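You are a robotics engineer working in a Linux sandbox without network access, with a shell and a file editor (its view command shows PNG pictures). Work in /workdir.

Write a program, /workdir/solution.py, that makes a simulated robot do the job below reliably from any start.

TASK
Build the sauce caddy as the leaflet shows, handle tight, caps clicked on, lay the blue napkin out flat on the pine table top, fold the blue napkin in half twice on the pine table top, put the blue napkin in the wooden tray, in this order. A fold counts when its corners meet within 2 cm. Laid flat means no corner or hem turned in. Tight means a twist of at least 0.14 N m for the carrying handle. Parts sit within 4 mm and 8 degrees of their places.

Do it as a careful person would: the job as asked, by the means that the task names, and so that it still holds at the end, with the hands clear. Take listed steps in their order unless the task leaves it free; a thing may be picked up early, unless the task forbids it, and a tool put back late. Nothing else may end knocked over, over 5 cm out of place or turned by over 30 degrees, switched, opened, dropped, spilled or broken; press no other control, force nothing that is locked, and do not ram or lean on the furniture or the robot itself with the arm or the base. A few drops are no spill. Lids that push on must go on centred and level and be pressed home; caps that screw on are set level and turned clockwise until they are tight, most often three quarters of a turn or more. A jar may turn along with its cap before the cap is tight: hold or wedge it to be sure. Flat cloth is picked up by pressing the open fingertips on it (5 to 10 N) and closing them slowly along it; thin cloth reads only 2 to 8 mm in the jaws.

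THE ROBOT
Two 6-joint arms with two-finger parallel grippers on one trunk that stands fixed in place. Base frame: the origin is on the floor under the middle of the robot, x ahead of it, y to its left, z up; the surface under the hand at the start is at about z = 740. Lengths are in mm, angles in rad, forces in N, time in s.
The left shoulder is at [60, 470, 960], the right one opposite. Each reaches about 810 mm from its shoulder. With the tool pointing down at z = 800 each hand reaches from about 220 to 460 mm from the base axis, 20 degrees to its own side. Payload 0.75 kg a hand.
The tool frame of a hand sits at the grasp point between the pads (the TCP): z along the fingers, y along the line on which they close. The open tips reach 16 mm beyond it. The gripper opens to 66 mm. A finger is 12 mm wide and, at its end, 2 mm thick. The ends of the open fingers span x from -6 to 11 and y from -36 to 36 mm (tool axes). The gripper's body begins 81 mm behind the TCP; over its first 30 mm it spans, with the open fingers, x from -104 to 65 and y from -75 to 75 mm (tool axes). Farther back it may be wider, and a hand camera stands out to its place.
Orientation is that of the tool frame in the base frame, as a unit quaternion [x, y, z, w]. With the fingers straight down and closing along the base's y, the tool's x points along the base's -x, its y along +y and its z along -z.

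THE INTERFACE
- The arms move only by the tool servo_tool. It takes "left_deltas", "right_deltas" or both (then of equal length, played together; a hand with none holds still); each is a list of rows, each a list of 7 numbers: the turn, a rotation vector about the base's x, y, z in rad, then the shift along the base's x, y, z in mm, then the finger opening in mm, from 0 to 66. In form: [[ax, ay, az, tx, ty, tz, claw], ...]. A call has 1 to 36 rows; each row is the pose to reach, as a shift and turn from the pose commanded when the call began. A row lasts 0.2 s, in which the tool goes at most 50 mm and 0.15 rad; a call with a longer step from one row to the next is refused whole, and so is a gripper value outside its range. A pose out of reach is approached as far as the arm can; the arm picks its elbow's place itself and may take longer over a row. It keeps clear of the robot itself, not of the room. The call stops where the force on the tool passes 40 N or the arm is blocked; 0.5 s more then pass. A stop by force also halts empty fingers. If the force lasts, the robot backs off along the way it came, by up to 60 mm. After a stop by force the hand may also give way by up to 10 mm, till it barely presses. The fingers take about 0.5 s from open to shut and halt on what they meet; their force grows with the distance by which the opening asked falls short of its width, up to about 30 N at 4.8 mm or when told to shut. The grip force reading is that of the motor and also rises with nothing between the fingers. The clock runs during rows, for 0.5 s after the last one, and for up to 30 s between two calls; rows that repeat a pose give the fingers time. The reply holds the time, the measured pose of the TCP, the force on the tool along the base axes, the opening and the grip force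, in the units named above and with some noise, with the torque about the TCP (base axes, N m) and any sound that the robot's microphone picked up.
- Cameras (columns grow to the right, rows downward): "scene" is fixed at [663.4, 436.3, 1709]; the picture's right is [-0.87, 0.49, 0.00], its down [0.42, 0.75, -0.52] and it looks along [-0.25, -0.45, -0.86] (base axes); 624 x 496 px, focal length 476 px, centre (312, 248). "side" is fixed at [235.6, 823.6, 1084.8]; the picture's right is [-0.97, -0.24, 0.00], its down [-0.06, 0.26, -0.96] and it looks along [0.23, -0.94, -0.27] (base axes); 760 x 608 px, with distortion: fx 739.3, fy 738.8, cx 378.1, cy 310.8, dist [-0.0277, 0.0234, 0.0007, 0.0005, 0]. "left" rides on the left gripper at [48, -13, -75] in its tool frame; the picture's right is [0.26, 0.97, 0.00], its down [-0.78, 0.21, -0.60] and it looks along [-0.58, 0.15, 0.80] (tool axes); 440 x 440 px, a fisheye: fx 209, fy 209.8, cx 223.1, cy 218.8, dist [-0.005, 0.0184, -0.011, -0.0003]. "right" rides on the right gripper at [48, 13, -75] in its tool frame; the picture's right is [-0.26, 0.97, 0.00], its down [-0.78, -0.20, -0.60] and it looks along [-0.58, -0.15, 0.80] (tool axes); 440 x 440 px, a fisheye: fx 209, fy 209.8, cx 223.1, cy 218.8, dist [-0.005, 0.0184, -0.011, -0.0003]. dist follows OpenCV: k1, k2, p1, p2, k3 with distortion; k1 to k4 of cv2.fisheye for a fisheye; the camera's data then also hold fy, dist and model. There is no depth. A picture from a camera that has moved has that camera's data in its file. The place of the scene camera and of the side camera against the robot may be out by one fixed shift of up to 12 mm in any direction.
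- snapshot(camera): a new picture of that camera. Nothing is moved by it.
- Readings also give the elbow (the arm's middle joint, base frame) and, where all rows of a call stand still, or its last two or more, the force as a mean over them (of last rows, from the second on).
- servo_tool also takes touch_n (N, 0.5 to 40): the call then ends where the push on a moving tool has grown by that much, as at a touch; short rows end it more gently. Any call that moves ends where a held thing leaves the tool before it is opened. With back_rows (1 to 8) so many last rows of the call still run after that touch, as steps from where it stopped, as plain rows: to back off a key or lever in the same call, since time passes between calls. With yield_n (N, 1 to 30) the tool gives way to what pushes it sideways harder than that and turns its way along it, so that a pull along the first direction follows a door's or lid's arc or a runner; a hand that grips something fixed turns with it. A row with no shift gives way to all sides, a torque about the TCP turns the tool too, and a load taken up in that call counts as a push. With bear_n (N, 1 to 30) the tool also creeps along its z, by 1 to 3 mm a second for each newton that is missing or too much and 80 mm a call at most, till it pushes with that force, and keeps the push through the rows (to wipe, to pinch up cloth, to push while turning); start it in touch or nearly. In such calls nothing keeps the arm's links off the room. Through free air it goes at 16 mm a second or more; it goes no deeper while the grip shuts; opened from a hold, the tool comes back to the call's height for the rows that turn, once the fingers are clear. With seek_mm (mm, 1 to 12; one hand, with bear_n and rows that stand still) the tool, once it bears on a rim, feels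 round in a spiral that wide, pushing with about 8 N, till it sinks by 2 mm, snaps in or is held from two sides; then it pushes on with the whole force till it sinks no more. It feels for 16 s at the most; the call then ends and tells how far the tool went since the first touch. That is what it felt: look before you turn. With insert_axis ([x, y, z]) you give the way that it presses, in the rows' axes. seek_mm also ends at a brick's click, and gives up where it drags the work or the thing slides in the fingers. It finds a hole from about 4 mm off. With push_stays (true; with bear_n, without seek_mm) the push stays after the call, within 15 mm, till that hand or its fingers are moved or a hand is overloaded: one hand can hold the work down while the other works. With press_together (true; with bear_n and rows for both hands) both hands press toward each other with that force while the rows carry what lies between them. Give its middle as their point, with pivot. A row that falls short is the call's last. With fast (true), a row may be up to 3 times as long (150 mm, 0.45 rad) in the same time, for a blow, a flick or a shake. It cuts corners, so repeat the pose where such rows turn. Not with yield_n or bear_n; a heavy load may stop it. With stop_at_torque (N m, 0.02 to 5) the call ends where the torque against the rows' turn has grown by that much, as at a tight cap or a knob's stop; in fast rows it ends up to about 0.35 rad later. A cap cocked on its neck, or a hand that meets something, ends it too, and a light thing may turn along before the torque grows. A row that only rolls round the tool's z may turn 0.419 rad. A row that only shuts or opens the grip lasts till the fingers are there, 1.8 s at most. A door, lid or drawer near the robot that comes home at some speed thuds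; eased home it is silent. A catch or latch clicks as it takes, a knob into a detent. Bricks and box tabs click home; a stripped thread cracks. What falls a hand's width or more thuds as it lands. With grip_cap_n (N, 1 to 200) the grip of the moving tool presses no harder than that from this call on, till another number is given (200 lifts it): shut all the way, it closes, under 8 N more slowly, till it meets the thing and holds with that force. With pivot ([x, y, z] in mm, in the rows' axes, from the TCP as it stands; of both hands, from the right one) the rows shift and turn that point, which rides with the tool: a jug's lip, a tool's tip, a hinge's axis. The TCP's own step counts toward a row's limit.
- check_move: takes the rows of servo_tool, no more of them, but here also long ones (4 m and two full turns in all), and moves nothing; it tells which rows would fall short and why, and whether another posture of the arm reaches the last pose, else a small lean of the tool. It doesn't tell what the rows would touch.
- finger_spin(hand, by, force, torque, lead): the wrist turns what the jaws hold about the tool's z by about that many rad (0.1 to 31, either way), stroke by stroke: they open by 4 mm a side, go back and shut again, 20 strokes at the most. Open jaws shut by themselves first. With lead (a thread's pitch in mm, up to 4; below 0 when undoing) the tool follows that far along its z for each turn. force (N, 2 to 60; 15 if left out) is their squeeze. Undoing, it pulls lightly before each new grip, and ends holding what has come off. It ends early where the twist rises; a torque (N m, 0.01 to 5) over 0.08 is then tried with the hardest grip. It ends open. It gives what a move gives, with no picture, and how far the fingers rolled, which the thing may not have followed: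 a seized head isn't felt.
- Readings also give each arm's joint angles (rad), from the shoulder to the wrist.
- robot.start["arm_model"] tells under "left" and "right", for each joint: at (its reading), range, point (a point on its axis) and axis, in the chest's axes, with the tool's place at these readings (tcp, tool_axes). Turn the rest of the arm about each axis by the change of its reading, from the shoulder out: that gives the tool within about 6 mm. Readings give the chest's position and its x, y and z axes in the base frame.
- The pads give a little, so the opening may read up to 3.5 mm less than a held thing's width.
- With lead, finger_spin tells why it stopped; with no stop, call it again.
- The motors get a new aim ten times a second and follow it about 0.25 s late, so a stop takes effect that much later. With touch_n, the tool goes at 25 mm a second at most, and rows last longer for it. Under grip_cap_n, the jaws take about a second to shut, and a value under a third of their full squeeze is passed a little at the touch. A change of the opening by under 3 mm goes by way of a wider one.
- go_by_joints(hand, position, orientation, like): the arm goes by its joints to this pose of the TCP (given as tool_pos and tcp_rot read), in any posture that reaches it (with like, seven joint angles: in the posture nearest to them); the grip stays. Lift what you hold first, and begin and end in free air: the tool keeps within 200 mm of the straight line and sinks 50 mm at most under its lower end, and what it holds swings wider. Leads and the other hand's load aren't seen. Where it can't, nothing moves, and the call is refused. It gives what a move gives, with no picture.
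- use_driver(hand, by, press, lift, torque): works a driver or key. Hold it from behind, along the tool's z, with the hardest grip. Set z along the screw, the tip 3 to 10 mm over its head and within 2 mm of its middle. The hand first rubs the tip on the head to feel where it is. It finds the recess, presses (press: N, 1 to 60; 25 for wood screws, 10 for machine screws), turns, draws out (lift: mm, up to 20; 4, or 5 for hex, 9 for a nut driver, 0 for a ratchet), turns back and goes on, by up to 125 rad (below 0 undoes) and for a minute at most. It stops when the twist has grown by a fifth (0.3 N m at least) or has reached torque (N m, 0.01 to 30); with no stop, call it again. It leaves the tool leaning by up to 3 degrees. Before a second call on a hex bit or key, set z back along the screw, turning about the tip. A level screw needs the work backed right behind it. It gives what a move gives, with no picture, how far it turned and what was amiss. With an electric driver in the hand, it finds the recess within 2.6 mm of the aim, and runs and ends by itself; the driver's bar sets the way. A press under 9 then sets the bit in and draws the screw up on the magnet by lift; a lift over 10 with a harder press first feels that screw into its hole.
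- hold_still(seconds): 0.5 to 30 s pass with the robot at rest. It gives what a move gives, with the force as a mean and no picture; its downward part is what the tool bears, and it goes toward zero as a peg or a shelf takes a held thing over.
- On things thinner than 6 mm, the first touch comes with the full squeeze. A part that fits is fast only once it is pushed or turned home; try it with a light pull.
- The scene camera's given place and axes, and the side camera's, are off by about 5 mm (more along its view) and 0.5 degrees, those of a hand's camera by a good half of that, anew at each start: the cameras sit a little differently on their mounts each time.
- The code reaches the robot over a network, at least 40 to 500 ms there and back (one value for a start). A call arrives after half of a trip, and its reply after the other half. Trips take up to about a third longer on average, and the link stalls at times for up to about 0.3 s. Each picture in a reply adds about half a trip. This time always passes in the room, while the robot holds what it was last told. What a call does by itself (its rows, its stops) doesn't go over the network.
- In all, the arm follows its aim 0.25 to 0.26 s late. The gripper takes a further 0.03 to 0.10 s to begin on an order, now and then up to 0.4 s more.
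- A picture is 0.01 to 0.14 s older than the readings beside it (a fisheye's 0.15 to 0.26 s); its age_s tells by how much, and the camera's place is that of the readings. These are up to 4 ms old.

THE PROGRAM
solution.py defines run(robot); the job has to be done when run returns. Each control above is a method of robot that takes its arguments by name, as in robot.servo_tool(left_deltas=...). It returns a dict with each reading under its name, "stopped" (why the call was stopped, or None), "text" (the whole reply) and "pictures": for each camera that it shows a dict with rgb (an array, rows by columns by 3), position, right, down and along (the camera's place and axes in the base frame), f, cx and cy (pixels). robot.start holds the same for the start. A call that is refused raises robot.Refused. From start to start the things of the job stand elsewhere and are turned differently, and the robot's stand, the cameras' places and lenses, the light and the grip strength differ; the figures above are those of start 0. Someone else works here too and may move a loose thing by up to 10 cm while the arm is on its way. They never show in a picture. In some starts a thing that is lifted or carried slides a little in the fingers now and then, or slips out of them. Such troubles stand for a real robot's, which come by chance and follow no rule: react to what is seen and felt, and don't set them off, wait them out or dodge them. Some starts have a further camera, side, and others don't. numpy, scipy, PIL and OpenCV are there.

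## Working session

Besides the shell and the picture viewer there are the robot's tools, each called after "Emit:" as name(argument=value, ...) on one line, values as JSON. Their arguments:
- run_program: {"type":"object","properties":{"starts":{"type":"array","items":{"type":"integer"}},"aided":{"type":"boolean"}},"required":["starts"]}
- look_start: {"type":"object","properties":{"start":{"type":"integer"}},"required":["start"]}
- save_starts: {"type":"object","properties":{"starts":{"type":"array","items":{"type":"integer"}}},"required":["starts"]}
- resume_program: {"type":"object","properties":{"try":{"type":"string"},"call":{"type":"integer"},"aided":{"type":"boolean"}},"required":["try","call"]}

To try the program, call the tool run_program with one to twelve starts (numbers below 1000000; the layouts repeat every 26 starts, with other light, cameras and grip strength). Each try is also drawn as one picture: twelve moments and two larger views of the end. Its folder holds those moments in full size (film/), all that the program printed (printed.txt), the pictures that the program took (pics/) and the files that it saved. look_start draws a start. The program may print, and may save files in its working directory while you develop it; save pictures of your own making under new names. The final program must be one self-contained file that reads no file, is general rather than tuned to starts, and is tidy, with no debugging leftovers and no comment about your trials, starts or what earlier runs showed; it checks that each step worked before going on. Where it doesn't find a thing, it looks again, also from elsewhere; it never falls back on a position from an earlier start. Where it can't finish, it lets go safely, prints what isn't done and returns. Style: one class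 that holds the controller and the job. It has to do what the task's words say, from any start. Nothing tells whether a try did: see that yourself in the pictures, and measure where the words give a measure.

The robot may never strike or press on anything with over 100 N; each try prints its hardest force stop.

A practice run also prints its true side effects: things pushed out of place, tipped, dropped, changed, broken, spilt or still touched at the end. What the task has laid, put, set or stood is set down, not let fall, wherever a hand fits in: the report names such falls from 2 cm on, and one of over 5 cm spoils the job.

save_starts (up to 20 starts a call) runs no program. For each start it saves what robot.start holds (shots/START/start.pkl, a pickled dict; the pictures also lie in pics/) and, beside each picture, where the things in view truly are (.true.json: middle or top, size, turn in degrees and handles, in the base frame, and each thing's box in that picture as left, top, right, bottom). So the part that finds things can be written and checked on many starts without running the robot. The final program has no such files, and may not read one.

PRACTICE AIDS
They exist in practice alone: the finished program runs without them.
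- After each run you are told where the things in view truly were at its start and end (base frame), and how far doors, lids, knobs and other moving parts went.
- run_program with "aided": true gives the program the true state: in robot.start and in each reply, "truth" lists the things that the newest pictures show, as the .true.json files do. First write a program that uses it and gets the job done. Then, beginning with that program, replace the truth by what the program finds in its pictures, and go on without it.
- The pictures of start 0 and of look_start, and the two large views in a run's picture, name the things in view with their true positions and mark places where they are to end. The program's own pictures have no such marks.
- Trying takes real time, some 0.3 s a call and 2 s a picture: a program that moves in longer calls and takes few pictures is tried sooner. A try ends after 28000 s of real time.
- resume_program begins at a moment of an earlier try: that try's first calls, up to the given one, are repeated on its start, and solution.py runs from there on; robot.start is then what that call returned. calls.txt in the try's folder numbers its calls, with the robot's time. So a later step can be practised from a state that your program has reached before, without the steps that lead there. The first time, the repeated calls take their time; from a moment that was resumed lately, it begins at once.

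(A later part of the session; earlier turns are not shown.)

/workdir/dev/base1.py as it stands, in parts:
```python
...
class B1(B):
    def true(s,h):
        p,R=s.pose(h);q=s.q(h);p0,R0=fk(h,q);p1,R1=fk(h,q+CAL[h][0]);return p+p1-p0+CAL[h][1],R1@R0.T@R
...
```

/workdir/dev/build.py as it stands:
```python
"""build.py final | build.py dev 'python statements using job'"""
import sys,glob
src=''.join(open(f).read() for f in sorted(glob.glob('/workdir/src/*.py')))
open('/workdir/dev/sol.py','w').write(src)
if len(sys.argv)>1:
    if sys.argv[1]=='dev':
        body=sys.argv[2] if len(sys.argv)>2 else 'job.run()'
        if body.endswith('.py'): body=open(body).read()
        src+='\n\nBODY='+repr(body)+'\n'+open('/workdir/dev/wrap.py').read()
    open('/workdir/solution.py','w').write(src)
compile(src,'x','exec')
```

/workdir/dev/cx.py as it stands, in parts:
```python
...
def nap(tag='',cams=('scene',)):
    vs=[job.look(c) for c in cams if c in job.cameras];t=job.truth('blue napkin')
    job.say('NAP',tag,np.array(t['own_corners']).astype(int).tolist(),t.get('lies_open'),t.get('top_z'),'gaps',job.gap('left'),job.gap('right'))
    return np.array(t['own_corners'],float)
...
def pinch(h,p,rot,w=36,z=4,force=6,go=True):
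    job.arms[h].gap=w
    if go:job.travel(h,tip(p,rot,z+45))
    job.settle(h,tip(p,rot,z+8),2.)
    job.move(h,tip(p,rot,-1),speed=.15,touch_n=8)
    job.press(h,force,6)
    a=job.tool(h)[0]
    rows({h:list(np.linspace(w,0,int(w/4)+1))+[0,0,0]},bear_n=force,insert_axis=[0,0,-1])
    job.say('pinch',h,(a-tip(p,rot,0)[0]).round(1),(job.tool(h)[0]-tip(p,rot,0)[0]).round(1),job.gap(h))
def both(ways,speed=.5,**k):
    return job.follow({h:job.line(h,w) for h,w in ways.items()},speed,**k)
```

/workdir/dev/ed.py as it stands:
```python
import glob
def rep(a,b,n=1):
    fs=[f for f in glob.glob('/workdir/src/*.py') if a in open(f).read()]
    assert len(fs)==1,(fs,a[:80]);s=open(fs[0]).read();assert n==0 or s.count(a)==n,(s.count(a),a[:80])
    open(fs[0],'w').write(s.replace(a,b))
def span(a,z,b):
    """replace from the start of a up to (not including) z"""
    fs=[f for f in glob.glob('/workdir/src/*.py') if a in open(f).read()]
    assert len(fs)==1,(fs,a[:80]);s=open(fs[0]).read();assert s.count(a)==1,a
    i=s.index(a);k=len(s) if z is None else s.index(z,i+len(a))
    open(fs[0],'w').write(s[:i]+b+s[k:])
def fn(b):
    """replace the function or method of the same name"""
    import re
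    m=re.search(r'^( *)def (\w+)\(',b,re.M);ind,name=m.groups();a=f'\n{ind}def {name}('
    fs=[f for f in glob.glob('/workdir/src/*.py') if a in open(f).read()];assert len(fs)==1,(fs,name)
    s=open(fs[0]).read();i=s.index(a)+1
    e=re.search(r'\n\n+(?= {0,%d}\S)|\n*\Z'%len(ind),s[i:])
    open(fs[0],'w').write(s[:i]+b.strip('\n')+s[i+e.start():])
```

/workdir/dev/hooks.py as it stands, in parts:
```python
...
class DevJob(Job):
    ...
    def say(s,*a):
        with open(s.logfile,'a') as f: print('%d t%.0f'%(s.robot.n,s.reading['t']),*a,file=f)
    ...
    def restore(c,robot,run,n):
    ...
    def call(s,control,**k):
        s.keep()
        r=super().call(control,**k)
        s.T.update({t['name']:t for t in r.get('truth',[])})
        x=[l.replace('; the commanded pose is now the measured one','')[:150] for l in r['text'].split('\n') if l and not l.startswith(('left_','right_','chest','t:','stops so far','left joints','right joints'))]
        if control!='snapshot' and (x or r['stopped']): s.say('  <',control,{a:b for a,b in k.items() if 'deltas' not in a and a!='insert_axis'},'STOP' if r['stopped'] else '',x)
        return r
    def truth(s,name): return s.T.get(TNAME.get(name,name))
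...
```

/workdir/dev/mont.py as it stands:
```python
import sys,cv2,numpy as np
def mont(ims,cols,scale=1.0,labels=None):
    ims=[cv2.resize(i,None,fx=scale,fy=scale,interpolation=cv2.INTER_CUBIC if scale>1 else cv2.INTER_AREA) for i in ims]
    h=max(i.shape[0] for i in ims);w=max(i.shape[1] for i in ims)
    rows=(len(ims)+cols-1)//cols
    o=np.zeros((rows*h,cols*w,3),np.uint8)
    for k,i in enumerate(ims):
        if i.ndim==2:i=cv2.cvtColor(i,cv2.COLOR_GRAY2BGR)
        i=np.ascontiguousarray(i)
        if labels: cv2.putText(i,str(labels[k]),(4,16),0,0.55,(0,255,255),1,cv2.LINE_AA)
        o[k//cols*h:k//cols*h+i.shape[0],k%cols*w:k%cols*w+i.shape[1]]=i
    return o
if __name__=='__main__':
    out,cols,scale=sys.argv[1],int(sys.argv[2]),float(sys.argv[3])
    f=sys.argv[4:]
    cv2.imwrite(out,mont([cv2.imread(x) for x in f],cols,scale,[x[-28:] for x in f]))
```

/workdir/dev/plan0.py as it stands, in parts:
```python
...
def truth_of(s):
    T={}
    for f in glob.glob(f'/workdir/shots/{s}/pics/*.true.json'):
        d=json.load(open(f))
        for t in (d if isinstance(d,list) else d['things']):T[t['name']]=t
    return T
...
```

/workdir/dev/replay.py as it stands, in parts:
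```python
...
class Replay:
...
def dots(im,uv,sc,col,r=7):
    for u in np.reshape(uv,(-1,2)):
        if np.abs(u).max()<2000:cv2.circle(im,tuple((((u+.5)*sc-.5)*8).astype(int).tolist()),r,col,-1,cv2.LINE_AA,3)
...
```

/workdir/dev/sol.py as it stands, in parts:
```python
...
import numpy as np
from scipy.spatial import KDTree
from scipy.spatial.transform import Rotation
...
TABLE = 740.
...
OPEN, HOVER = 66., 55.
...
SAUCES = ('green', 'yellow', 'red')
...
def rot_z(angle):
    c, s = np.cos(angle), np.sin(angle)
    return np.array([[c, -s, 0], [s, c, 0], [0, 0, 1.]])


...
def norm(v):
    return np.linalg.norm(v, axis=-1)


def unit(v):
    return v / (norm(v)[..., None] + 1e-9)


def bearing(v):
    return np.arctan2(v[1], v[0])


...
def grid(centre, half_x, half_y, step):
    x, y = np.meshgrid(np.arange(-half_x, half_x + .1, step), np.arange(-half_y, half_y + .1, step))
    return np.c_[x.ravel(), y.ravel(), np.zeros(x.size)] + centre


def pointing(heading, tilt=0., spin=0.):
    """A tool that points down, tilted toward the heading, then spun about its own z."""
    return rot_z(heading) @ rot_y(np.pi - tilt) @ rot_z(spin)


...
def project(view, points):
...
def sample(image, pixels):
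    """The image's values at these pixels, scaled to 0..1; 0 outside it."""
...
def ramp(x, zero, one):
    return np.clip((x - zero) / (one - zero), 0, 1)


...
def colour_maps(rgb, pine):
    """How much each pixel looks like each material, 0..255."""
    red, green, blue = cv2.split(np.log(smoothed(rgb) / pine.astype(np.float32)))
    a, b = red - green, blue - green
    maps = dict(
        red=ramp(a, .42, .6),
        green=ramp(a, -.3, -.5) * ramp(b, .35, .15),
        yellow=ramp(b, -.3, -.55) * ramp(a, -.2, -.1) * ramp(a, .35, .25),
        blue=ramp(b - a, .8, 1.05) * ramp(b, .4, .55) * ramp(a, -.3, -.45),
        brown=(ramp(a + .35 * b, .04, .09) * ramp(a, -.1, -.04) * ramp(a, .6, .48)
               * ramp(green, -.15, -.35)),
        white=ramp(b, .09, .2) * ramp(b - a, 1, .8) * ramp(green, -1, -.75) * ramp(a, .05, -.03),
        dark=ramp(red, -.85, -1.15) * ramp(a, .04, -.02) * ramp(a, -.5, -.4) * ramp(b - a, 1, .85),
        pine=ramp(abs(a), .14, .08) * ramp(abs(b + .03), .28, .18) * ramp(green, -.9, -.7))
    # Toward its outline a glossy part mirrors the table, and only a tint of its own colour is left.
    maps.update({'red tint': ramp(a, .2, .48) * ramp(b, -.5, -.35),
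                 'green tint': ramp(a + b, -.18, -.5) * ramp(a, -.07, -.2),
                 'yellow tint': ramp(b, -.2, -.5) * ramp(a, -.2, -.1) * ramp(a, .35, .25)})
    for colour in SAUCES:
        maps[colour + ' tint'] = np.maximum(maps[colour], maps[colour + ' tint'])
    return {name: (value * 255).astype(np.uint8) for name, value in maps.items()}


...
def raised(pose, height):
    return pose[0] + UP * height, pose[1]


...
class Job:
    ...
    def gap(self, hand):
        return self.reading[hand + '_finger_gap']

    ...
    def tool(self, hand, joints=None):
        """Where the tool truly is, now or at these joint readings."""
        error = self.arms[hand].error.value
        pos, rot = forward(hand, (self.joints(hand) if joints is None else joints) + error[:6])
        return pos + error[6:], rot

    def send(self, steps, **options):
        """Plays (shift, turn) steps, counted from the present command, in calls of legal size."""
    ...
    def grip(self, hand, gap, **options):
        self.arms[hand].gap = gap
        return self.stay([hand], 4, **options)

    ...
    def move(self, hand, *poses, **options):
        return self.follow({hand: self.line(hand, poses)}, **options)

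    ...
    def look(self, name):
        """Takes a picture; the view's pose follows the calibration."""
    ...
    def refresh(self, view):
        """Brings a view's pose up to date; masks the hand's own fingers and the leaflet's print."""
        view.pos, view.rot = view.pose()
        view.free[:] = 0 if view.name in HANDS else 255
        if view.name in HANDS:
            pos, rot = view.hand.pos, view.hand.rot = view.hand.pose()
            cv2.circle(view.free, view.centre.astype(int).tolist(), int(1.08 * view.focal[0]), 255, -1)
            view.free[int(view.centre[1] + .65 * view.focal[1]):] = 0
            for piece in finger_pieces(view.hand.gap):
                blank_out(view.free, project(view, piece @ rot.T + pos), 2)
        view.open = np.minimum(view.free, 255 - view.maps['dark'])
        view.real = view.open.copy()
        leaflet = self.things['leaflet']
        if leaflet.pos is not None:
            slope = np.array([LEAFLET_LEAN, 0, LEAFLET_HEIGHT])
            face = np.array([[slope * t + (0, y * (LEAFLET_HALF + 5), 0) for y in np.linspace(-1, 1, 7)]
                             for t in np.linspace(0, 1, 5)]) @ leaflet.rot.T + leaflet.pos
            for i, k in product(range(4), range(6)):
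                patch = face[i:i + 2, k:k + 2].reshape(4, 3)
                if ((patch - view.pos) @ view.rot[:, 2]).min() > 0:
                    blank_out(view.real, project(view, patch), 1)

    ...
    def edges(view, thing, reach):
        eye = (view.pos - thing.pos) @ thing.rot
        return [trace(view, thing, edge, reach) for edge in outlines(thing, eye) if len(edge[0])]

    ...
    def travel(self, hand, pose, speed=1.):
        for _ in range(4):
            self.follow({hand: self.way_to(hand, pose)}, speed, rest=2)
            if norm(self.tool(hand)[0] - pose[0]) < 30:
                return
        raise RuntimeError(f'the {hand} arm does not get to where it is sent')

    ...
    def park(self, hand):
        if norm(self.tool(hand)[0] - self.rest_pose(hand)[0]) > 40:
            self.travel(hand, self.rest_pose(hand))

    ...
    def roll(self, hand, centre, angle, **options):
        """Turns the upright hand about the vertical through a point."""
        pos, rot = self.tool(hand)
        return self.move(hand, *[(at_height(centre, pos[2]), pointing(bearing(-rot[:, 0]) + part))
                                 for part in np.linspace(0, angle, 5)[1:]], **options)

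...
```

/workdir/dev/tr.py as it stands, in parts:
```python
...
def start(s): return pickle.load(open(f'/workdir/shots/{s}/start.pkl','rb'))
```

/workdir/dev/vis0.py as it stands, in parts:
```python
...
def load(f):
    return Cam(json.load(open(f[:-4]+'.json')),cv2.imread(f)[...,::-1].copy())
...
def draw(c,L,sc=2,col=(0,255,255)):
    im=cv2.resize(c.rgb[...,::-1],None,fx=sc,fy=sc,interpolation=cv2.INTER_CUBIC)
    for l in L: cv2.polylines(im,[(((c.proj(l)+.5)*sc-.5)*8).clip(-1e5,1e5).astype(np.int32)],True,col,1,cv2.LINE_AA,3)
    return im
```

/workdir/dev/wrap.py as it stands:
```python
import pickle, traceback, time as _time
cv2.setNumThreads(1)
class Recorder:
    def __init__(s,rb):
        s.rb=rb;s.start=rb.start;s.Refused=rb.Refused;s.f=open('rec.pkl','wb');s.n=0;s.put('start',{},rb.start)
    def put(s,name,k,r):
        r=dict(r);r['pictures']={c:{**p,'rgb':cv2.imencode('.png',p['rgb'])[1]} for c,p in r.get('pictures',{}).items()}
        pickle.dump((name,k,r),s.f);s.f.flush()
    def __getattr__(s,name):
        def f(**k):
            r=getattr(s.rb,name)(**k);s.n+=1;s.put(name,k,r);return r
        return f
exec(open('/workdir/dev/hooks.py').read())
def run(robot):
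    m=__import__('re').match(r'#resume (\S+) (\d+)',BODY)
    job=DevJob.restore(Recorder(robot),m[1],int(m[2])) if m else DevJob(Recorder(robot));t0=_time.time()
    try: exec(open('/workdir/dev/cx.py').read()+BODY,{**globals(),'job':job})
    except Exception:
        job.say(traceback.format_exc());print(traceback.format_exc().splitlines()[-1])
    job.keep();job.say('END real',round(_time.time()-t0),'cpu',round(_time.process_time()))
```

```bash
cd /workdir; python3 - <<'E'
import json,glob
for s in range(26):
    T={}
    for f in glob.glob(f'/workdir/shots/{s}/pics/*.true.json'):
        d=json.load(open(f))
        L=d if isinstance(d,list) else d.get('things',d)
        for t in L:T[t['name']]=t
    g=lambda n:([int(x) for x in T[n]['centre'][:2]]+[int(T[n].get('yaw',0))]) if n in T else None
    print(s,*[(n[:6],g(n)) for n in ('blue napkin','wooden tray','sauce caddy','leaflet','pine table top')],T['blue napkin']['lies_open'],T['blue napkin']['top_z'])
E
cat dev/plan0.py; python3 -c "import mujoco" ; python3 -c "import numba"; which gcc g++ cc clang tcc rustc go
```

```text
from replay import *
import json
def truth_of(s):
    T={}
    for f in glob.glob(f'/workdir/shots/{s}/pics/*.true.json'):
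        d=json.load(open(f))
        for t in (d if isinstance(d,list) else d['things']):T[t['name']]=t
    return T
class R:pass
def truejob(s):
    r=R();r.start=pickle.load(open(f'/workdir/shots/{s}/start.pkl','rb'));r.n=0
    j=DevJob(r);j.logfile='/dev/null';T=truth_of(s)
    j.list_things()
    for n,t in j.things.items():
        tt=T.get(TNAME[n])
        if tt is None:
            if n not in("table","leaflet"):print(s,'missing',n)
            continue
        t.pos=at_height(tt.get('centre') or tt.get('top') or tt.get('top_centre'),TABLE);t.rot=rot_z(np.radians(tt['yaw'])) if t.kind in('caddy','tray') else np.eye(3)
        if n=='leaflet':
            t.rot=rot_z(np.radians(tt['yaw']+90));t.pos=t.pos-t.rot[:,0]*LEAFLET_DEPTH/2
    if j.things['table'].pos is None:j.things['table'].pos=np.array([590.,-50,TABLE])
    nap=T['blue napkin'];j.heap=np.vstack([grid(at_height(nap['centre'],TABLE+z),45,45,10) for z in (5,20,35)])
    return j,T
if __name__=='__main__':
    for s in map(int,sys.argv[1:]):
        j,T=truejob(s);out=[]
        for n in ['handle','salt']+[c+' bottle' for c in SAUCES]+[c+' cap' for c in SAUCES]:
            t=j.things[n];o=''
            if t.pos is None:continue
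            p0=t.pos
            try:
                for k in range(3):
                    h,tilt,spot=j.route(t);o+='%s%.1f'%(h[0],tilt)
                    if spot is None:break
                    t.pos=spot;o+='>'
            except RuntimeError:o+='FAIL%s'%p0[:2].astype(int)
            out.append(o);t.fitted=True;j.follow_up()
        print(s,j.things['caddy'].pos[:2].astype(int),*out,flush=True)Traceback (most recent call last):
  File "<stdin>", line 9, in <module>
  File "<stdin>", line 8, in <lambda>
KeyError: 'centre'
Traceback (most recent call last):
  File "<string>", line 1, in <module>
    import numba
ModuleNotFoundError: No module named 'numba'
which: no gcc in (/usr/local/sbin:/usr/local/bin:/usr/sbin:/usr/bin:/sbin:/bin)
which: no g++ in (/usr/local/sbin:/usr/local/bin:/usr/sbin:/usr/bin:/sbin:/bin)
which: no cc in (/usr/local/sbin:/usr/local/bin:/usr/sbin:/usr/bin:/sbin:/bin)
which: no clang in (/usr/local/sbin:/usr/local/bin:/usr/sbin:/usr/bin:/sbin:/bin)
which: no tcc in (/usr/local/sbin:/usr/local/bin:/usr/sbin:/usr/bin:/sbin:/bin)
which: no rustc in (/usr/local/sbin:/usr/local/bin:/usr/sbin:/usr/bin:/sbin:/bin)
which: no go in (/usr/local/sbin:/usr/local/bin:/usr/sbin:/usr/bin:/sbin:/bin)
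```

```bash
cd /workdir/dev; python3 - <<'E'
from plan0 import truth_of
for s in range(26):
    T=truth_of(s)
    def g(n):
        if n not in T:return None
        t=T[n];c=t.get('centre') or t.get('top') or t.get('top_centre')
        return [int(x) for x in c[:2]]+[int(t.get('yaw',0))]
    print(s,*[f'{n[:4]}{g(n)}'.replace(' ','') for n in ('blue napkin','wooden tray','sauce caddy','leaflet','pine table top')],T['blue napkin']['lies_open'],T['blue napkin']['top_z'])
E
python3 -m pip list 2>/dev/null
```

```text
0 blue[478,-108,0] wood[413,-430,-114] sauc[406,265,-23] leafNone pine[590,-100,90] 0.22 801.0
1 blue[463,-177,0] wood[406,-464,-87] sauc[386,11,-73] leafNone pine[590,-200,90] 0.27 797.0
2 blue[418,-34,0] wood[471,-493,88] sauc[417,157,-75] leaf[746,-103,-88] pine[540,-100,90] 0.2 805.0
3 blue[456,-154,0] wood[409,-366,-95] sauc[422,313,151] leafNone pine[590,-100,90] 0.21 800.0
4 blue[427,-75,0] woodNone sauc[366,435,-13] leafNone pine[540,-50,90] 0.31 801.0
5 blue[454,-26,0] woodNone sauc[414,178,87] leaf[736,10,-88] pine[540,-50,90] 0.2 802.0
6 blue[461,52,0] woodNone sauc[332,147,0] leafNone pine[590,0,90] 0.23 796.0
7 blue[470,-106,0] wood[466,-341,-83] sauc[416,333,137] leafNone pine[590,-100,90] 0.19 794.0
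8 blue[447,-52,0] wood[377,-354,-91] sauc[387,189,14] leafNone pine[590,0,90] 0.19 793.0
9 blue[476,-123,0] woodNone sauc[368,109,120] leafNone pine[590,-100,90] 0.2 798.0
10 blue[373,-81,0] woodNone sauc[329,269,88] leaf[705,43,-94] pine[540,-50,90] 0.21 808.0
11 blue[507,-166,0] wood[378,-429,-90] sauc[378,71,1] leafNone pine[590,-100,90] 0.21 801.0
12 blue[478,-90,0] wood[399,-343,-6] sauc[385,264,43] leaf[770,-80,-91] pine[590,-100,90] 0.19 797.0
13 blue[449,-38,0] woodNone sauc[387,182,-30] leafNone pine[590,-50,90] 0.18 800.0
14 blue[485,-38,0] woodNone sauc[391,381,90] leafNone pine[590,0,90] 0.19 797.0
15 blue[477,109,0] wood[405,-315,49] sauc[383,394,91] leaf[765,161,-92] pineNone 0.22 803.0
16 blue[473,-130,0] woodNone sauc[363,178,-6] leafNone pine[590,-100,90] 0.2 800.0
17 blue[466,-13,0] wood[548,-403,157] sauc[441,328,-90] leafNone pine[590,-50,90] 0.2 808.0
18 blue[428,-140,0] woodNone sauc[338,195,-87] leaf[716,-53,-88] pine[540,-150,90] 0.19 797.0
19 blue[482,42,0] wood[409,-306,-89] sauc[386,328,-64] leaf[790,184,-91] pine[590,0,90] 0.23 802.0
20 blue[383,47,0] wood[420,-124,-78] sauc[339,420,-105] leaf[732,272,-90] pine[540,100,90] 0.15 827.0
21 blue[478,-1,0] woodNone sauc[356,178,96] leafNone pine[590,-50,90] 0.21 796.0
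22 blue[480,43,0] woodNone sauc[391,423,109] leafNone pine[590,0,90] 0.19 798.0
23 blue[449,5,0] woodNone sauc[380,206,80] leafNone pine[590,0,90] 0.2 815.0
24 blue[417,-35,0] woodNone sauc[392,395,-31] leafNone pine[590,0,90] 0.25 800.0
25 blue[459,-74,0] wood[463,-465,-117] sauc[371,106,35] leafNone pine[590,-100,90] 0.2 804.0
```

```bash
cd /tmp; python3 -c "import mujoco;print(mujoco.__version__)"; cd /workdir; dev/pm 20 23 4 .7 '1,99p' ; ls runs/020_start23/pics/*.png
```

```text
3.10.0
runs/020_start23/pics/347_right.png
runs/020_start23/pics/349_left.png
runs/020_start23/pics/357_scene.png
runs/020_start23/pics/358_side.png
runs/020_start23/pics/359_left.png
runs/020_start23/pics/361_right.png
runs/020_start23/pics/365_scene.png
runs/020_start23/pics/366_side.png
runs/020_start23/pics/367_left.png
runs/020_start23/pics/369_right.png
```

```bash
cd /workdir; python3 - <<'E'
import cv2,numpy as np
d='runs/020_start23/pics/'
def crop(f,sc=None):
    im=cv2.imread(d+f);b=(im[...,0].astype(int)-im[...,2]>15).astype(np.uint8)
    n,l,st,_=cv2.connectedComponentsWithStats(b);x,y,w,h,_=st[1+st[1:,4].argmax()]
    s=max(w,h)+20;c=cv2.getRectSubPix(im,(int(s),int(s)),(float(x+w/2),float(y+h/2)))
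    c=(255*(c/255)**.7).astype(np.uint8)
    return cv2.resize(c,(480,480),interpolation=cv2.INTER_CUBIC)
cv2.imwrite('v/a.png',np.vstack([np.hstack([crop(f) for f in r]) for r in (('349_left.png','358_side.png','359_left.png'),('361_right.png','367_left.png','369_right.png'))]))
import pickle
for s in range(0,40,3):
    p=pickle.load(open(f'shots/{s}/start.pkl','rb'))['pictures'];print(s,np.round(p['scene']['position']),round(p['scene']['f']),'side' in p and np.round(p['side']['position']))
E
```

```text
0 [ 663.  436. 1709.] 476 [ 236.  824. 1085.]
3 [  12. -788. 1606.] 500 [  14. 1461. 1519.]
6 [ 305.  730. 1563.] 453 [ 147. 1260. 1182.]
9 [ 739.  679. 1977.] 610 [ 183.  836. 1202.]
12 [ 170.  699. 1422.] 507 [ 142. -860. 1166.]
15 [-296. -577. 1881.] 681 [ 102.  954. 1075.]
18 [ 570.  756. 1444.] 581 [ -12.  772. 1209.]
21 [ 324.  973. 1552.] 681 [-220. 1315. 1343.]
24 [ 740.  490. 1734.] 512 [  75. 1264. 1206.]
27 [-363.  718. 2055.] 681 [  -90. -1236.  1261.]
30 [ 423. -654. 1655.] 428 [ -45.  257. 2149.]
33 [   20. -1134.  1609.] 681 [-123. 1105. 1300.]
36 [ 726.  542. 1719.] 543 [ -21.  867. 1158.]
39 [ -86. -927. 1794.] 681 [ 119. -953. 1161.]
```

View /workdir/v/a.png

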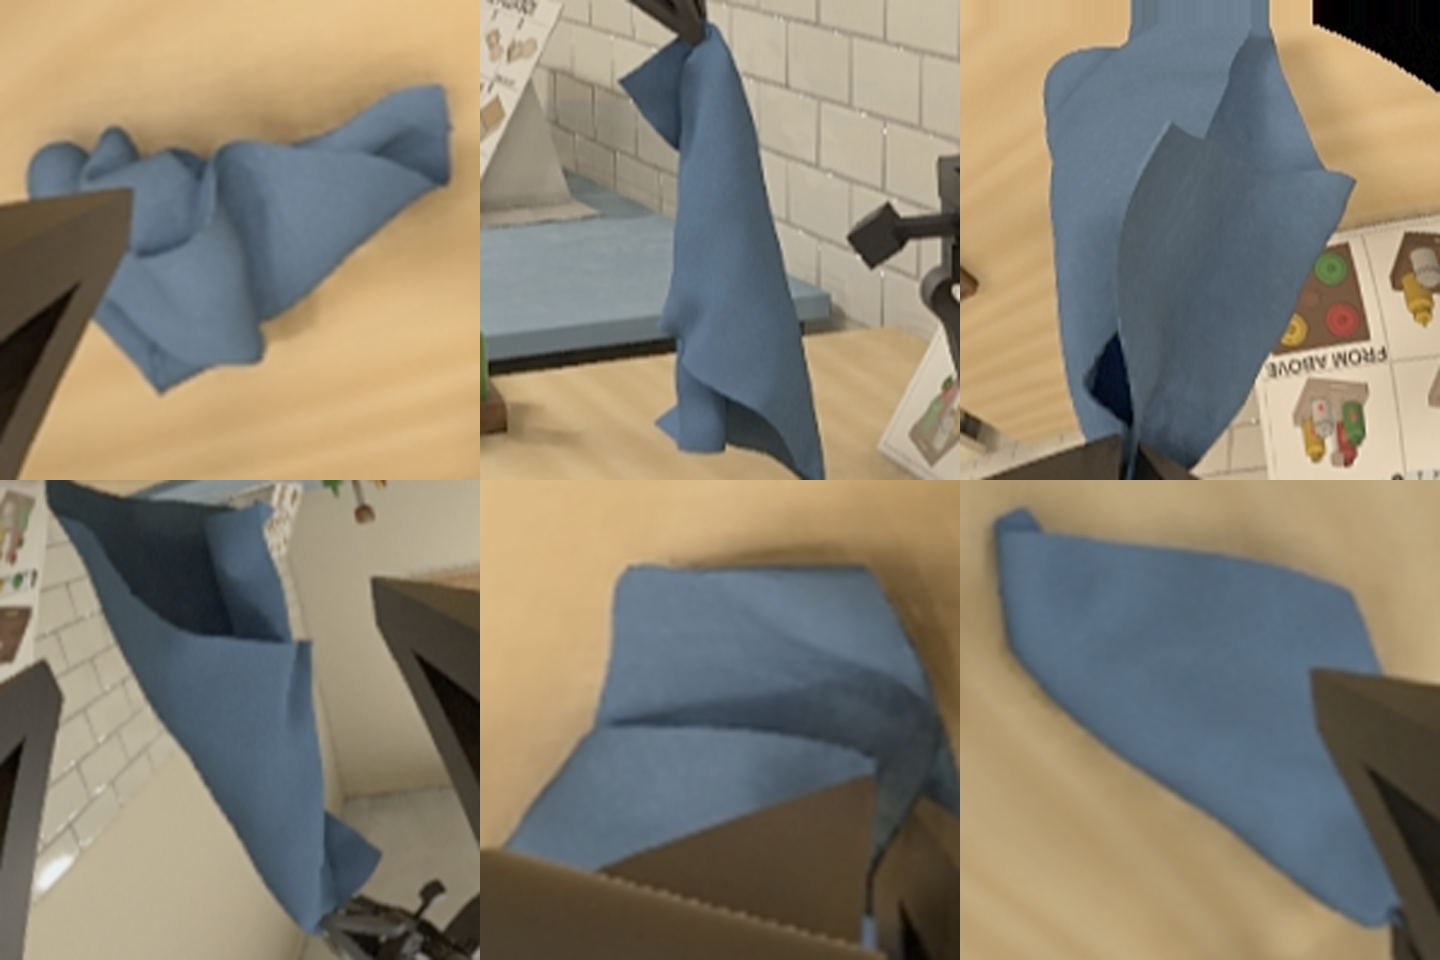

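```bash
cd /workdir/dev; python3 - <<'E'
from ed import *
rep("""    for colour in SAUCES:
        maps[colour + ' tint']""","""    maps['bare'] = ramp(b - a, .65, .2)
    maps['cloth'] = cv2.dilate(maps['blue'], np.ones((5, 5))) * (1 - maps['bare'])
    for colour in SAUCES:
        maps[colour + ' tint']""")
E
cat > /workdir/src/25_cloth.py <<'E'

# ---------------------------------------------------------------- the napkin's shape

def cloth_at(views, points):
    """Which points look like cloth in all the views that can tell."""
    cloth = bare = 0
    for view in views:
        pixels = project(view, points)
        weight = sample(view.clear, pixels) * view.focal[0] / norm(points - view.pos)
        cloth += weight * sample(view.maps['cloth'], pixels)
        bare += weight * sample(view.maps['bare'], pixels)
    return cloth > len(views) * bare + .1


def cloth_outline(views, centre, half_x, half_y, step):
    """The largest patch of cloth on a level, as points 1 mm apart that run anticlockwise."""
    points = grid(centre, half_x, half_y, step).reshape(-1, int(2 * half_x / step) + 1, 3)
    mask = cv2.morphologyEx(cloth_at(views, points).astype(np.uint8), cv2.MORPH_OPEN, np.ones((3, 3)))
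    contours, _ = cv2.findContours(mask, cv2.RETR_EXTERNAL, cv2.CHAIN_APPROX_NONE)
    contour = max(contours, key=cv2.contourArea, default=None)
    if contour is None or cv2.contourArea(contour) * step ** 2 < 600:
        return None
    edge = gaussian_filter1d(points[contour[::-1, 0, 1], contour[::-1, 0, 0]], 1, axis=0, mode='wrap')
    run = np.cumsum(norm(edge - np.roll(edge, 1, 0)))
    return np.transpose([np.interp(np.arange(run[-1]), run, axis, period=run[-1]) for axis in edge.T])


def area(outline):
    return np.cross(outline, np.roll(outline, -1, 0))[:, 2].sum() / 2


def corners_of(outline, span=40):
    """The outline's salient corners, each with the directions of its two edges."""
    ahead, behind = np.roll(outline, -18, 0) - outline, np.roll(outline, 18, 0) - outline
    angles = (bearing(behind.T) - bearing(ahead.T)) % (2 * np.pi)
    corners = []
    for index in np.flatnonzero((angles < 2.6) & (angles == minimum_filter1d(angles, 31, mode='wrap'))):
        lines = []
        for sign in (1, -1):
            run = outline[(index + sign * np.arange(7, span)) % len(outline)]
            slope, start = np.polyfit(np.arange(len(run)), run, 1)
            lines.append((start, unit(slope)))
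        (a, first), (b, second) = lines
        pos = a + first * np.cross(b - a, second)[2] / (np.cross(first, second)[2] + 1e-6)
        blunt = norm(outline - pos).min()
        angle = (bearing(second) - bearing(first)) % (2 * np.pi)
        corners.append(Record(index=index, pos=pos if blunt < 7 else outline[index], edges=(first, second),
                              inward=rot_z(angle / 2) @ first, angle=angle, blunt=blunt))
    return corners


E
python3 - <<'E'
import sys;sys.path.insert(0,'/workdir/dev')
from ed import *
rep("from scipy.spatial import KDTree","from scipy.ndimage import gaussian_filter1d, minimum_filter1d\nfrom scipy.spatial import KDTree")
rep("        view.real = view.open.copy()\n","        view.real = view.clear = view.open.copy()\n")
E
cat >> cx.py <<'E'
_cnt=[0]
def top(tag,cams=('scene','left','right'),views=None):
    vs=views or [job.look(c) for c in cams]
    o=cloth_outline(vs,np.array([420,0,TABLE+2.]),260,500,2)
    job.draw(tag,vs,o)
    return o
E
cat >> hooks.py <<'E'
def _draw(s,tag,vs,o,marks=()):
    t=s.truth('blue napkin');c=np.array([420.,0,TABLE+2]) if o is None else (o.min(0)+o.max(0))/2
    s.say('NAP',tag,*([np.array(t['own_corners']).astype(int).tolist(),t.get('lies_open'),t.get('top_z')] if t else []),'gaps',s.gap('left'),s.gap('right'))
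    P=grid(c,220,220,1).reshape(441,441,3).transpose(1,0,2)[::-1,::-1]
    acc=0;W=0
    for v in vs:
        px=project(v,P);w=(sample(v.free,px)*(sample(np.maximum(v.maps['cloth'],v.maps['bare']),px)+.01)*v.focal[0]/norm(P-v.pos)*abs(unit(P-v.pos)[...,2]))**8+1e-25
        acc=acc+w[...,None]*sample(v.smooth,px)/s.cameras[v.name].pine*(200,160,105);W=W+w[...,None]
    im=np.ascontiguousarray((255*np.clip(acc/W,0,1)**.8).astype(np.uint8)[...,::-1])
    uv=lambda p:(220-(np.asarray(p,float)-c)[...,1::-1])
    if o is not None:
        dots(im,uv(o[::4]),1,(0,255,255),4)
        K=corners_of(o);s.say('   area %.0f'%area(o)**.5,[(*k.pos[:2].astype(int).tolist(),int(np.degrees(k.angle)),int(k.blunt)) for k in K])
        for k in K:dots(im,uv(k.pos),1,(0,160,0),20)
    if t:
        for i,p in enumerate(t['own_corners']):dots(im,uv(p),1,(0,0,255),14);cv2.putText(im,str(i),tuple((uv(p)+4).astype(int).tolist()),0,.45,(0,0,255))
    for m in marks:dots(im,uv(m),1,(255,255,255),24)
    cv2.putText(im,f'{s.robot.n} {tag} {c[:2].astype(int)}',(3,14),0,.5,(0,0,0))
    if s.logfile=='log.txt':cv2.imwrite('top_%04d.png'%s.robot.n,im)
    return im
DevJob.draw=_draw
E
cat > tm <<'E'
#!/bin/bash
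# tm run start cols scale 'sed-range' : montage of top views
d=/workdir/runs/$(printf %03d $1)_start$2
python3 /workdir/dev/mont.py /workdir/v/a.png $3 $4 $(ls -v $d/top_*.png | sed -n "${5:-1,99p}")
E
chmod +x tm
cat > t.py <<'E'
#resume 020_start23 325
job.grip('left',40.);job.move('left',raised(job.tool('left'),120));job.arms['left'].gap=OPEN
job.travel('left',(np.array([380,260,1000]),pointing(-1.3,.4)))
o=top('kite')
job.park('left')
p=o[o[:,1].argmin()];d=unit(o[norm(o-p)<60].mean(0)-p)
h='right';R=pointing(bearing(d),.25)
pinch(h,p+d*20,R,w=30)
job.move(h,raised(job.tool(h),150),(np.array([400,150,1190]),pointing(1.2,1.0)),speed=.8,rest=6)
nap('hang',('scene','side'))
job.send({h:[(np.array([0,0,z]),np.eye(3)) for z in (70,70,0,0,70,70,0,0,0,0,0,0)]}) if 0 else 0
job.call('servo_tool',fast=True,right_deltas=[[0,0,0,0,y,0,0] for y in (-100,-100,0,0,-100,-100,0,0,0,0,0,0,0,0,0,0)])
C=nap('shaken',('scene','side'))
z=job.tool(h)[0][2]-(C[:,2].min()-TABLE)
job.move(h,(np.array([400,170,z+10]),pointing(1.2,1.0)),(np.array([400,20,z-45]),pointing(1.2,.8)),(np.array([400,-230,800]),pointing(1.4,.5)),(np.array([400,-270,765]),pointing(1.5,.3)),speed=.6,rest=3)
job.travel('left',(np.array([380,120,1000]),pointing(-1.3,.3)))
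o=top('kite2',('scene','left'))
E
python3 build.py dev t.py
```

```text
(no output)
```

Emit:
resume_program(try="020_start23", call=325, aided=true)

```text
start 23: the program ran to its end; ended at 735 s after 6 calls; force stops 0; side effects: none; picture: runs/021_start23/film.png
truly, at the start (base frame, mm): sauce caddy middle [380.0, 206.0, 760.0], turned 80.0 degrees; red squeeze bottle middle [603.0, 260.0, 787.0], turned 83.0 degrees; yellow squeeze bottle middle [603.0, 471.0, 787.0], turned 20.0 degrees; green squeeze bottle middle [639.0, 47.0, 787.0], turned 168.0 degrees; salt shaker middle [583.0, -181.0, 778.0], turned 166.0 degrees; carrying handle middle [558.0, -63.0, 811.0], turned -144.0 degrees; red nozzle cap middle [514.0, 250.0, 756.0], turned -19.0 degrees; yellow nozzle cap middle [522.0, 185.0, 756.0], turned -25.0 degrees; green nozzle cap middle [573.0, 374.0, 756.0], turned 77.0 degrees; blue napkin middle [449.0, 5.0, 765.0], its own corners [[428.0, 31.0, 743.0], [430.0, -77.0, 743.0], [414.0, -26.0, 785.0], [458.0, 117.0, 741.0]], 20% lying open; pine table top top [590.0, 0.0, 740.0], turned 90.0 degrees; tray top [450.0, -473.0, 745.0], turned 173.0 degrees
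truly, at the end (base frame, mm): sauce caddy middle [398.0, 600.0, 760.0], turned 81.0 degrees; red squeeze bottle middle [357.0, 571.0, 795.0], turned 133.0 degrees; yellow squeeze bottle middle [367.0, 641.0, 795.0], turned -34.0 degrees; green squeeze bottle middle [427.0, 560.0, 795.0], turned -74.0 degrees; salt shaker middle [438.0, 631.0, 786.0], turned 70.0 degrees; carrying handle middle [398.0, 600.0, 839.0], turned -108.0 degrees; red nozzle cap middle [357.0, 571.0, 848.0], turned -24.0 degrees; yellow nozzle cap middle [367.0, 641.0, 848.0], turned -31.0 degrees; green nozzle cap middle [427.0, 560.0, 848.0], turned -148.0 degrees; blue napkin middle [401.0, 144.0, 755.0], its own corners [[389.0, 123.0, 741.0], [423.0, -11.0, 742.0], [414.0, 135.0, 745.0], [379.0, 292.0, 741.0]], 34% lying open; pine table top top [590.0, 0.0, 740.0], turned 90.0 degrees; tray top [450.0, -473.0, 745.0], turned 173.0 degrees; leaflet middle [800.0, 112.0, 873.0], turned -93.0 degrees
NameError: name 'dots' is not defined
```

```bash
cd /workdir/dev; cat >> hooks.py <<'E'
def dots(im,uv,sc,col,r=7):
    for u in np.reshape(uv,(-1,2)):
        if np.abs(u).max()<2000:cv2.circle(im,tuple((((u+.5)*sc-.5)*8).astype(int).tolist()),r,col,-1,cv2.LINE_AA,3)
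E
python3 build.py dev t.py; python3 - <<'E'
from replay import *
run='/workdir/runs/021_start23'
rb=Replay(run);j=DevJob.restore(rb,'020_start23',325);j.logfile='/dev/stdout';rb.n=3
vs=[j.look(c) for c in ('scene','left','right')]
o=cloth_outline(vs,np.array([420,0,TABLE+2.]),260,500,2);cv2.imwrite('/workdir/v/a.png',j.draw('x',vs,o))
E
```

```text
6 t728 NAP x [[389, 123, 741], [423, -11, 742], [414, 135, 745], [379, 292, 741]] 0.34 781.0 gaps 2.0 65.8
6 t728    area 163 [(434, -20, 66, 4), (381, 313, 89, 3), (354, 283, 132, 0), (338, 90, 136, 1)]
```

View /workdir/v/a.png

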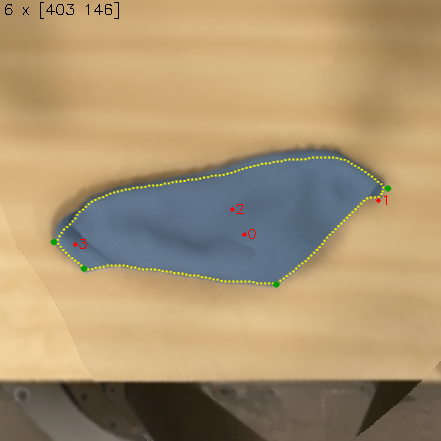

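Emit:
resume_program(try="020_start23", call=325, aided=true)

```text
start 23: the program ran to its end; ended at 780 s after 24 calls; force stops 0; side effects: none; picture: runs/022_start23/film.png
truly, at the start (base frame, mm): sauce caddy middle [380.0, 206.0, 760.0], turned 80.0 degrees; red squeeze bottle middle [603.0, 260.0, 787.0], turned 83.0 degrees; yellow squeeze bottle middle [603.0, 471.0, 787.0], turned 20.0 degrees; green squeeze bottle middle [639.0, 47.0, 787.0], turned 168.0 degrees; salt shaker middle [583.0, -181.0, 778.0], turned 166.0 degrees; carrying handle middle [558.0, -63.0, 811.0], turned -144.0 degrees; red nozzle cap middle [514.0, 250.0, 756.0], turned -19.0 degrees; yellow nozzle cap middle [522.0, 185.0, 756.0], turned -25.0 degrees; green nozzle cap middle [573.0, 374.0, 756.0], turned 77.0 degrees; blue napkin middle [449.0, 5.0, 765.0], its own corners [[428.0, 31.0, 743.0], [430.0, -77.0, 743.0], [414.0, -26.0, 785.0], [458.0, 117.0, 741.0]], 20% lying open; pine table top top [590.0, 0.0, 740.0], turned 90.0 degrees; tray top [450.0, -473.0, 745.0], turned 173.0 degrees
truly, at the end (base frame, mm): sauce caddy middle [398.0, 600.0, 760.0], turned 81.0 degrees; red squeeze bottle middle [357.0, 571.0, 795.0], turned 133.0 degrees; yellow squeeze bottle middle [367.0, 641.0, 795.0], turned -34.0 degrees; green squeeze bottle middle [427.0, 560.0, 795.0], turned -74.0 degrees; salt shaker middle [438.0, 631.0, 786.0], turned 70.0 degrees; carrying handle middle [398.0, 600.0, 839.0], turned -108.0 degrees; red nozzle cap middle [357.0, 571.0, 848.0], turned -24.0 degrees; yellow nozzle cap middle [367.0, 641.0, 848.0], turned -31.0 degrees; green nozzle cap middle [427.0, 560.0, 848.0], turned -148.0 degrees;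 blue napkin middle [386.0, -2.0, 751.0], its own corners [[373.0, 3.0, 741.0], [388.0, -152.0, 741.0], [397.0, 0.0, 746.0], [376.0, 178.0, 741.0]], 36% lying open; pine table top top [590.0, 0.0, 740.0], turned 90.0 degrees; tray top [450.0, -473.0, 745.0], turned 173.0 degrees; wooden tray middle [450.0, -473.0, 751.0], turned 173.0 degrees; leaflet middle [800.0, 112.0, 873.0], turned -93.0 degrees
```

```bash
cd /workdir; cat runs/022_start23/log.txt | cut -c1-200; cat > dev/bc.py <<'E'
"""bc.py run start size cols files...: crops round the blue, montage; files are globs in pics/ or top*"""
import cv2,numpy as np,sys,glob
d=f'/workdir/runs/{int(sys.argv[1]):03d}_start{sys.argv[2]}/';S=int(sys.argv[3]);C=int(sys.argv[4])
def crop(f):
    im=cv2.imread(f)
    if 'top_' in f:return cv2.resize(im,(S,S),interpolation=cv2.INTER_AREA)
    g=cv2.GaussianBlur(im,(0,0),1).astype(float);b=((g[...,0]+3)/(g[...,2]+3)>1.35).astype(np.uint8)
    n,l,st,_=cv2.connectedComponentsWithStats(b)
    if n<2:return cv2.resize(im,(S,S))
    x,y,w,h,_=st[1+st[1:,4].argmax()]
    s=max(w,h)+40;c=cv2.getRectSubPix(im,(int(s),int(s)),(float(x+w/2),float(y+h/2)))
    c=cv2.resize((255*(c/255)**.7).astype(np.uint8),(S,S),interpolation=cv2.INTER_CUBIC)
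    cv2.putText(c,f.split('/')[-1][:-4],(3,14),0,.5,(0,0,0));return c
fs=[f for g in sys.argv[5:] for f in sorted(glob.glob(d+('' if g.startswith('top') else 'pics/')+g+'.png'))]
L=[crop(f) for f in fs];L+=[L[0]*0]*(-len(L)%C)
cv2.imwrite('/workdir/v/a.png',np.vstack([np.hstack(L[i:i+C]) for i in range(0,len(L),C)]))
E
python3 dev/bc.py 22 23 360 4 '*side' 'top*'
```

```text
331 t734 NAP kite [[389, 123, 741], [423, -11, 742], [414, 135, 745], [379, 292, 741]] 0.34 781.0 gaps 66.0 65.8
331 t734    area 163 [(435, -21, 65, 5), (381, 313, 88, 4), (355, 283, 134, 0), (338, 90, 135, 1)]
335 t745   settle 2 [-0.7 -1.1 -0.5] [-0.2  0.3 -0.2]
337 t749   press (6, 6) {} moved [0.9 1.5 0.1] F [-3.9, -4.3, 7.7] gap 30.1 load-seat 
338 t757 pinch right [1.2 0.8 2.3] [2.  4.1 2.4] 0.6
339 t758   < servo_tool {} STOP ['stopped in row 5 (right hand): the held thing left the tool']
341 t758 NAP hang [[389, 123, 741], [409, -1, 741], [415, 135, 746], [379, 292, 741]] 0.33 780.0 gaps 66.0 0.0
344 t764 NAP shaken [[389, 123, 741], [409, -1, 741], [415, 135, 746], [379, 292, 741]] 0.33 780.0 gaps 66.0 0.0
349 t779 NAP kite2 [[373, 3, 741], [388, -152, 741], [397, 0, 746], [376, 178, 741]] 0.36 771.0 gaps 66.0 0.0
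349 t779    area 171 [(404, -177, 69, 5), (377, 177, 76, 4), (320, -44, 154, 0)]
349 t779 END real 69 cpu 1
```

View /workdir/v/a.png

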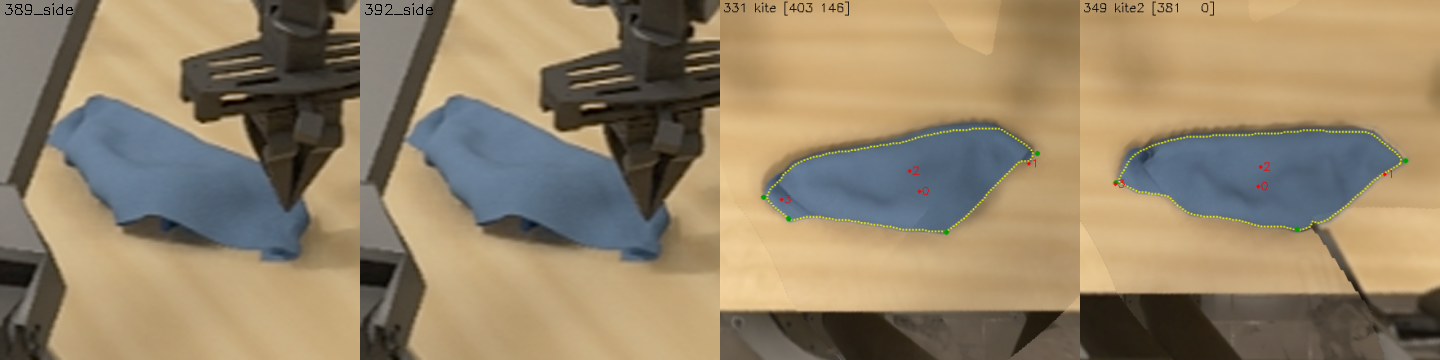

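```bash
cd /workdir/dev; python3 - <<'E'
s=open('cx.py').read()
s=s.replace("""    a=job.tool(h)[0]
""","""    a=job.tool(h)[0];job.look(h)
""").replace("job.gap(h))\ndef both","job.gap(h));job.look(h)\ndef both")
s+='''
def held(*hs):
    if min(job.gap(h) for h in hs)<.4: raise RuntimeError('lost')
'''
open('cx.py','w').write(s)
E
cat > t.py <<'E'
#resume 022_start23 349
o=top('kite',('scene','left'))
job.move('right',raised(job.tool('right'),100));job.arms['right'].gap=OPEN;job.park('right')
k=max(corners_of(o),key=lambda k:k.pos[1]);p=k.pos;d=k.inward
h='left';R=pointing(bearing(d),0)
pinch(h,p+d*25,R,w=36)
job.move(h,raised(job.tool(h),40),speed=.3);job.look(h);held(h)
job.move(h,raised(job.tool(h),150),(np.array([400,-150,1190]),pointing(-1.2,1.0)),speed=.8,rest=6);held(h)
nap('hang',('side',))
job.call('servo_tool',fast=True,left_deltas=[[0,0,0,0,y,0,0] for y in (100,100,0,0,100,100,0,0,0,0,0,0,0,0,0,0)]);held(h)
C=nap('shaken',('side',))
z=job.tool(h)[0][2]-(C[:,2].min()-TABLE)
job.move(h,(np.array([400,-170,z+10]),pointing(-1.2,1.0)),(np.array([400,-20,z-45]),pointing(-1.2,.8)),(np.array([400,230,800]),pointing(-1.4,.5)),(np.array([400,270,765]),pointing(-1.5,.3)),speed=.6,rest=3)
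job.travel('right',(np.array([380,-120,1000]),pointing(1.3,.3)))
o=top('kite2',('scene','right'));job.look('side')
E
python3 build.py dev t.py
```

```text
(no output)
```

Emit:
resume_program(try="022_start23", call=349, aided=true)

```text
start 23: the program ran to its end; ended at 807 s after 13 calls; force stops 0; side effects: none; picture: runs/023_start23/film.png
truly, at the start (base frame, mm): sauce caddy middle [380.0, 206.0, 760.0], turned 80.0 degrees; red squeeze bottle middle [603.0, 260.0, 787.0], turned 83.0 degrees; yellow squeeze bottle middle [603.0, 471.0, 787.0], turned 20.0 degrees; green squeeze bottle middle [639.0, 47.0, 787.0], turned 168.0 degrees; salt shaker middle [583.0, -181.0, 778.0], turned 166.0 degrees; carrying handle middle [558.0, -63.0, 811.0], turned -144.0 degrees; red nozzle cap middle [514.0, 250.0, 756.0], turned -19.0 degrees; yellow nozzle cap middle [522.0, 185.0, 756.0], turned -25.0 degrees; green nozzle cap middle [573.0, 374.0, 756.0], turned 77.0 degrees; blue napkin middle [449.0, 5.0, 765.0], its own corners [[428.0, 31.0, 743.0], [430.0, -77.0, 743.0], [414.0, -26.0, 785.0], [458.0, 117.0, 741.0]], 20% lying open; pine table top top [590.0, 0.0, 740.0], turned 90.0 degrees; tray top [450.0, -473.0, 745.0], turned 173.0 degrees
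truly, at the end (base frame, mm): sauce caddy middle [398.0, 600.0, 760.0], turned 81.0 degrees; red squeeze bottle middle [357.0, 571.0, 795.0], turned 133.0 degrees; yellow squeeze bottle middle [367.0, 641.0, 795.0], turned -34.0 degrees; green squeeze bottle middle [427.0, 560.0, 795.0], turned -74.0 degrees; salt shaker middle [438.0, 631.0, 786.0], turned 70.0 degrees; carrying handle middle [398.0, 600.0, 839.0], turned -108.0 degrees; red nozzle cap middle [357.0, 571.0, 848.0], turned -24.0 degrees; yellow nozzle cap middle [367.0, 641.0, 848.0], turned -31.0 degrees; green nozzle cap middle [427.0, 560.0, 848.0], turned -148.0 degrees; blue napkin middle [387.0, 0.0, 751.0], its own corners [[373.0, 3.0, 741.0], [388.0, -152.0, 741.0], [397.0, -1.0, 747.0], [369.0, 180.0, 741.0]], 36% lying open; pine table top top [590.0, 0.0, 740.0], turned 90.0 degrees; tray top [450.0, -473.0, 745.0], turned 173.0 degrees; wooden tray middle [450.0, -473.0, 751.0], turned 173.0 degrees; leaflet middle [800.0, 112.0, 873.0], turned -93.0 degrees
RuntimeError: lost
```

```bash
cd /workdir; cat runs/023_start23/log.txt | cut -c1-200; python3 dev/bc.py 23 23 320 4 '*left' '*side' 'top*'
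```

```text
351 t779 NAP kite [[373, 3, 741], [388, -152, 741], [397, 0, 746], [376, 178, 741]] 0.36 771.0 gaps 66.1 0.1
351 t779    area 171 [(404, -177, 69, 5), (377, 177, 76, 4), (320, -44, 154, 1)]
355 t791   settle 1 [-0.2  1.1 -1.7] [0.5 0.4 0. ]
357 t795   press (6, 6) {} moved [-0.   0.1 -0.1] F [0.2, 1.9, 8.5] gap 35.8 load-seat 
359 t804 pinch left [ 0.7 -1.7  0.9] [ 0.2 -2.6  1.2] 0.0
362 t806 Traceback (most recent call last):
  File "solution.py", line 1509, in run
    try: exec(open('/workdir/dev/cx.py').read()+BODY,{**globals(),'job':job})
         ~~~~^^^^^^^^^^^^^^^^^^^^^^^^^^^^^^^^^^^^^^^^^^^^^^^^^^^^^^^^^^^^^^^^
  File "<string>", line 39, in <module>
  File "<string>", line 32, in held
RuntimeError: lost

362 t806 END real 39 cpu 1
```

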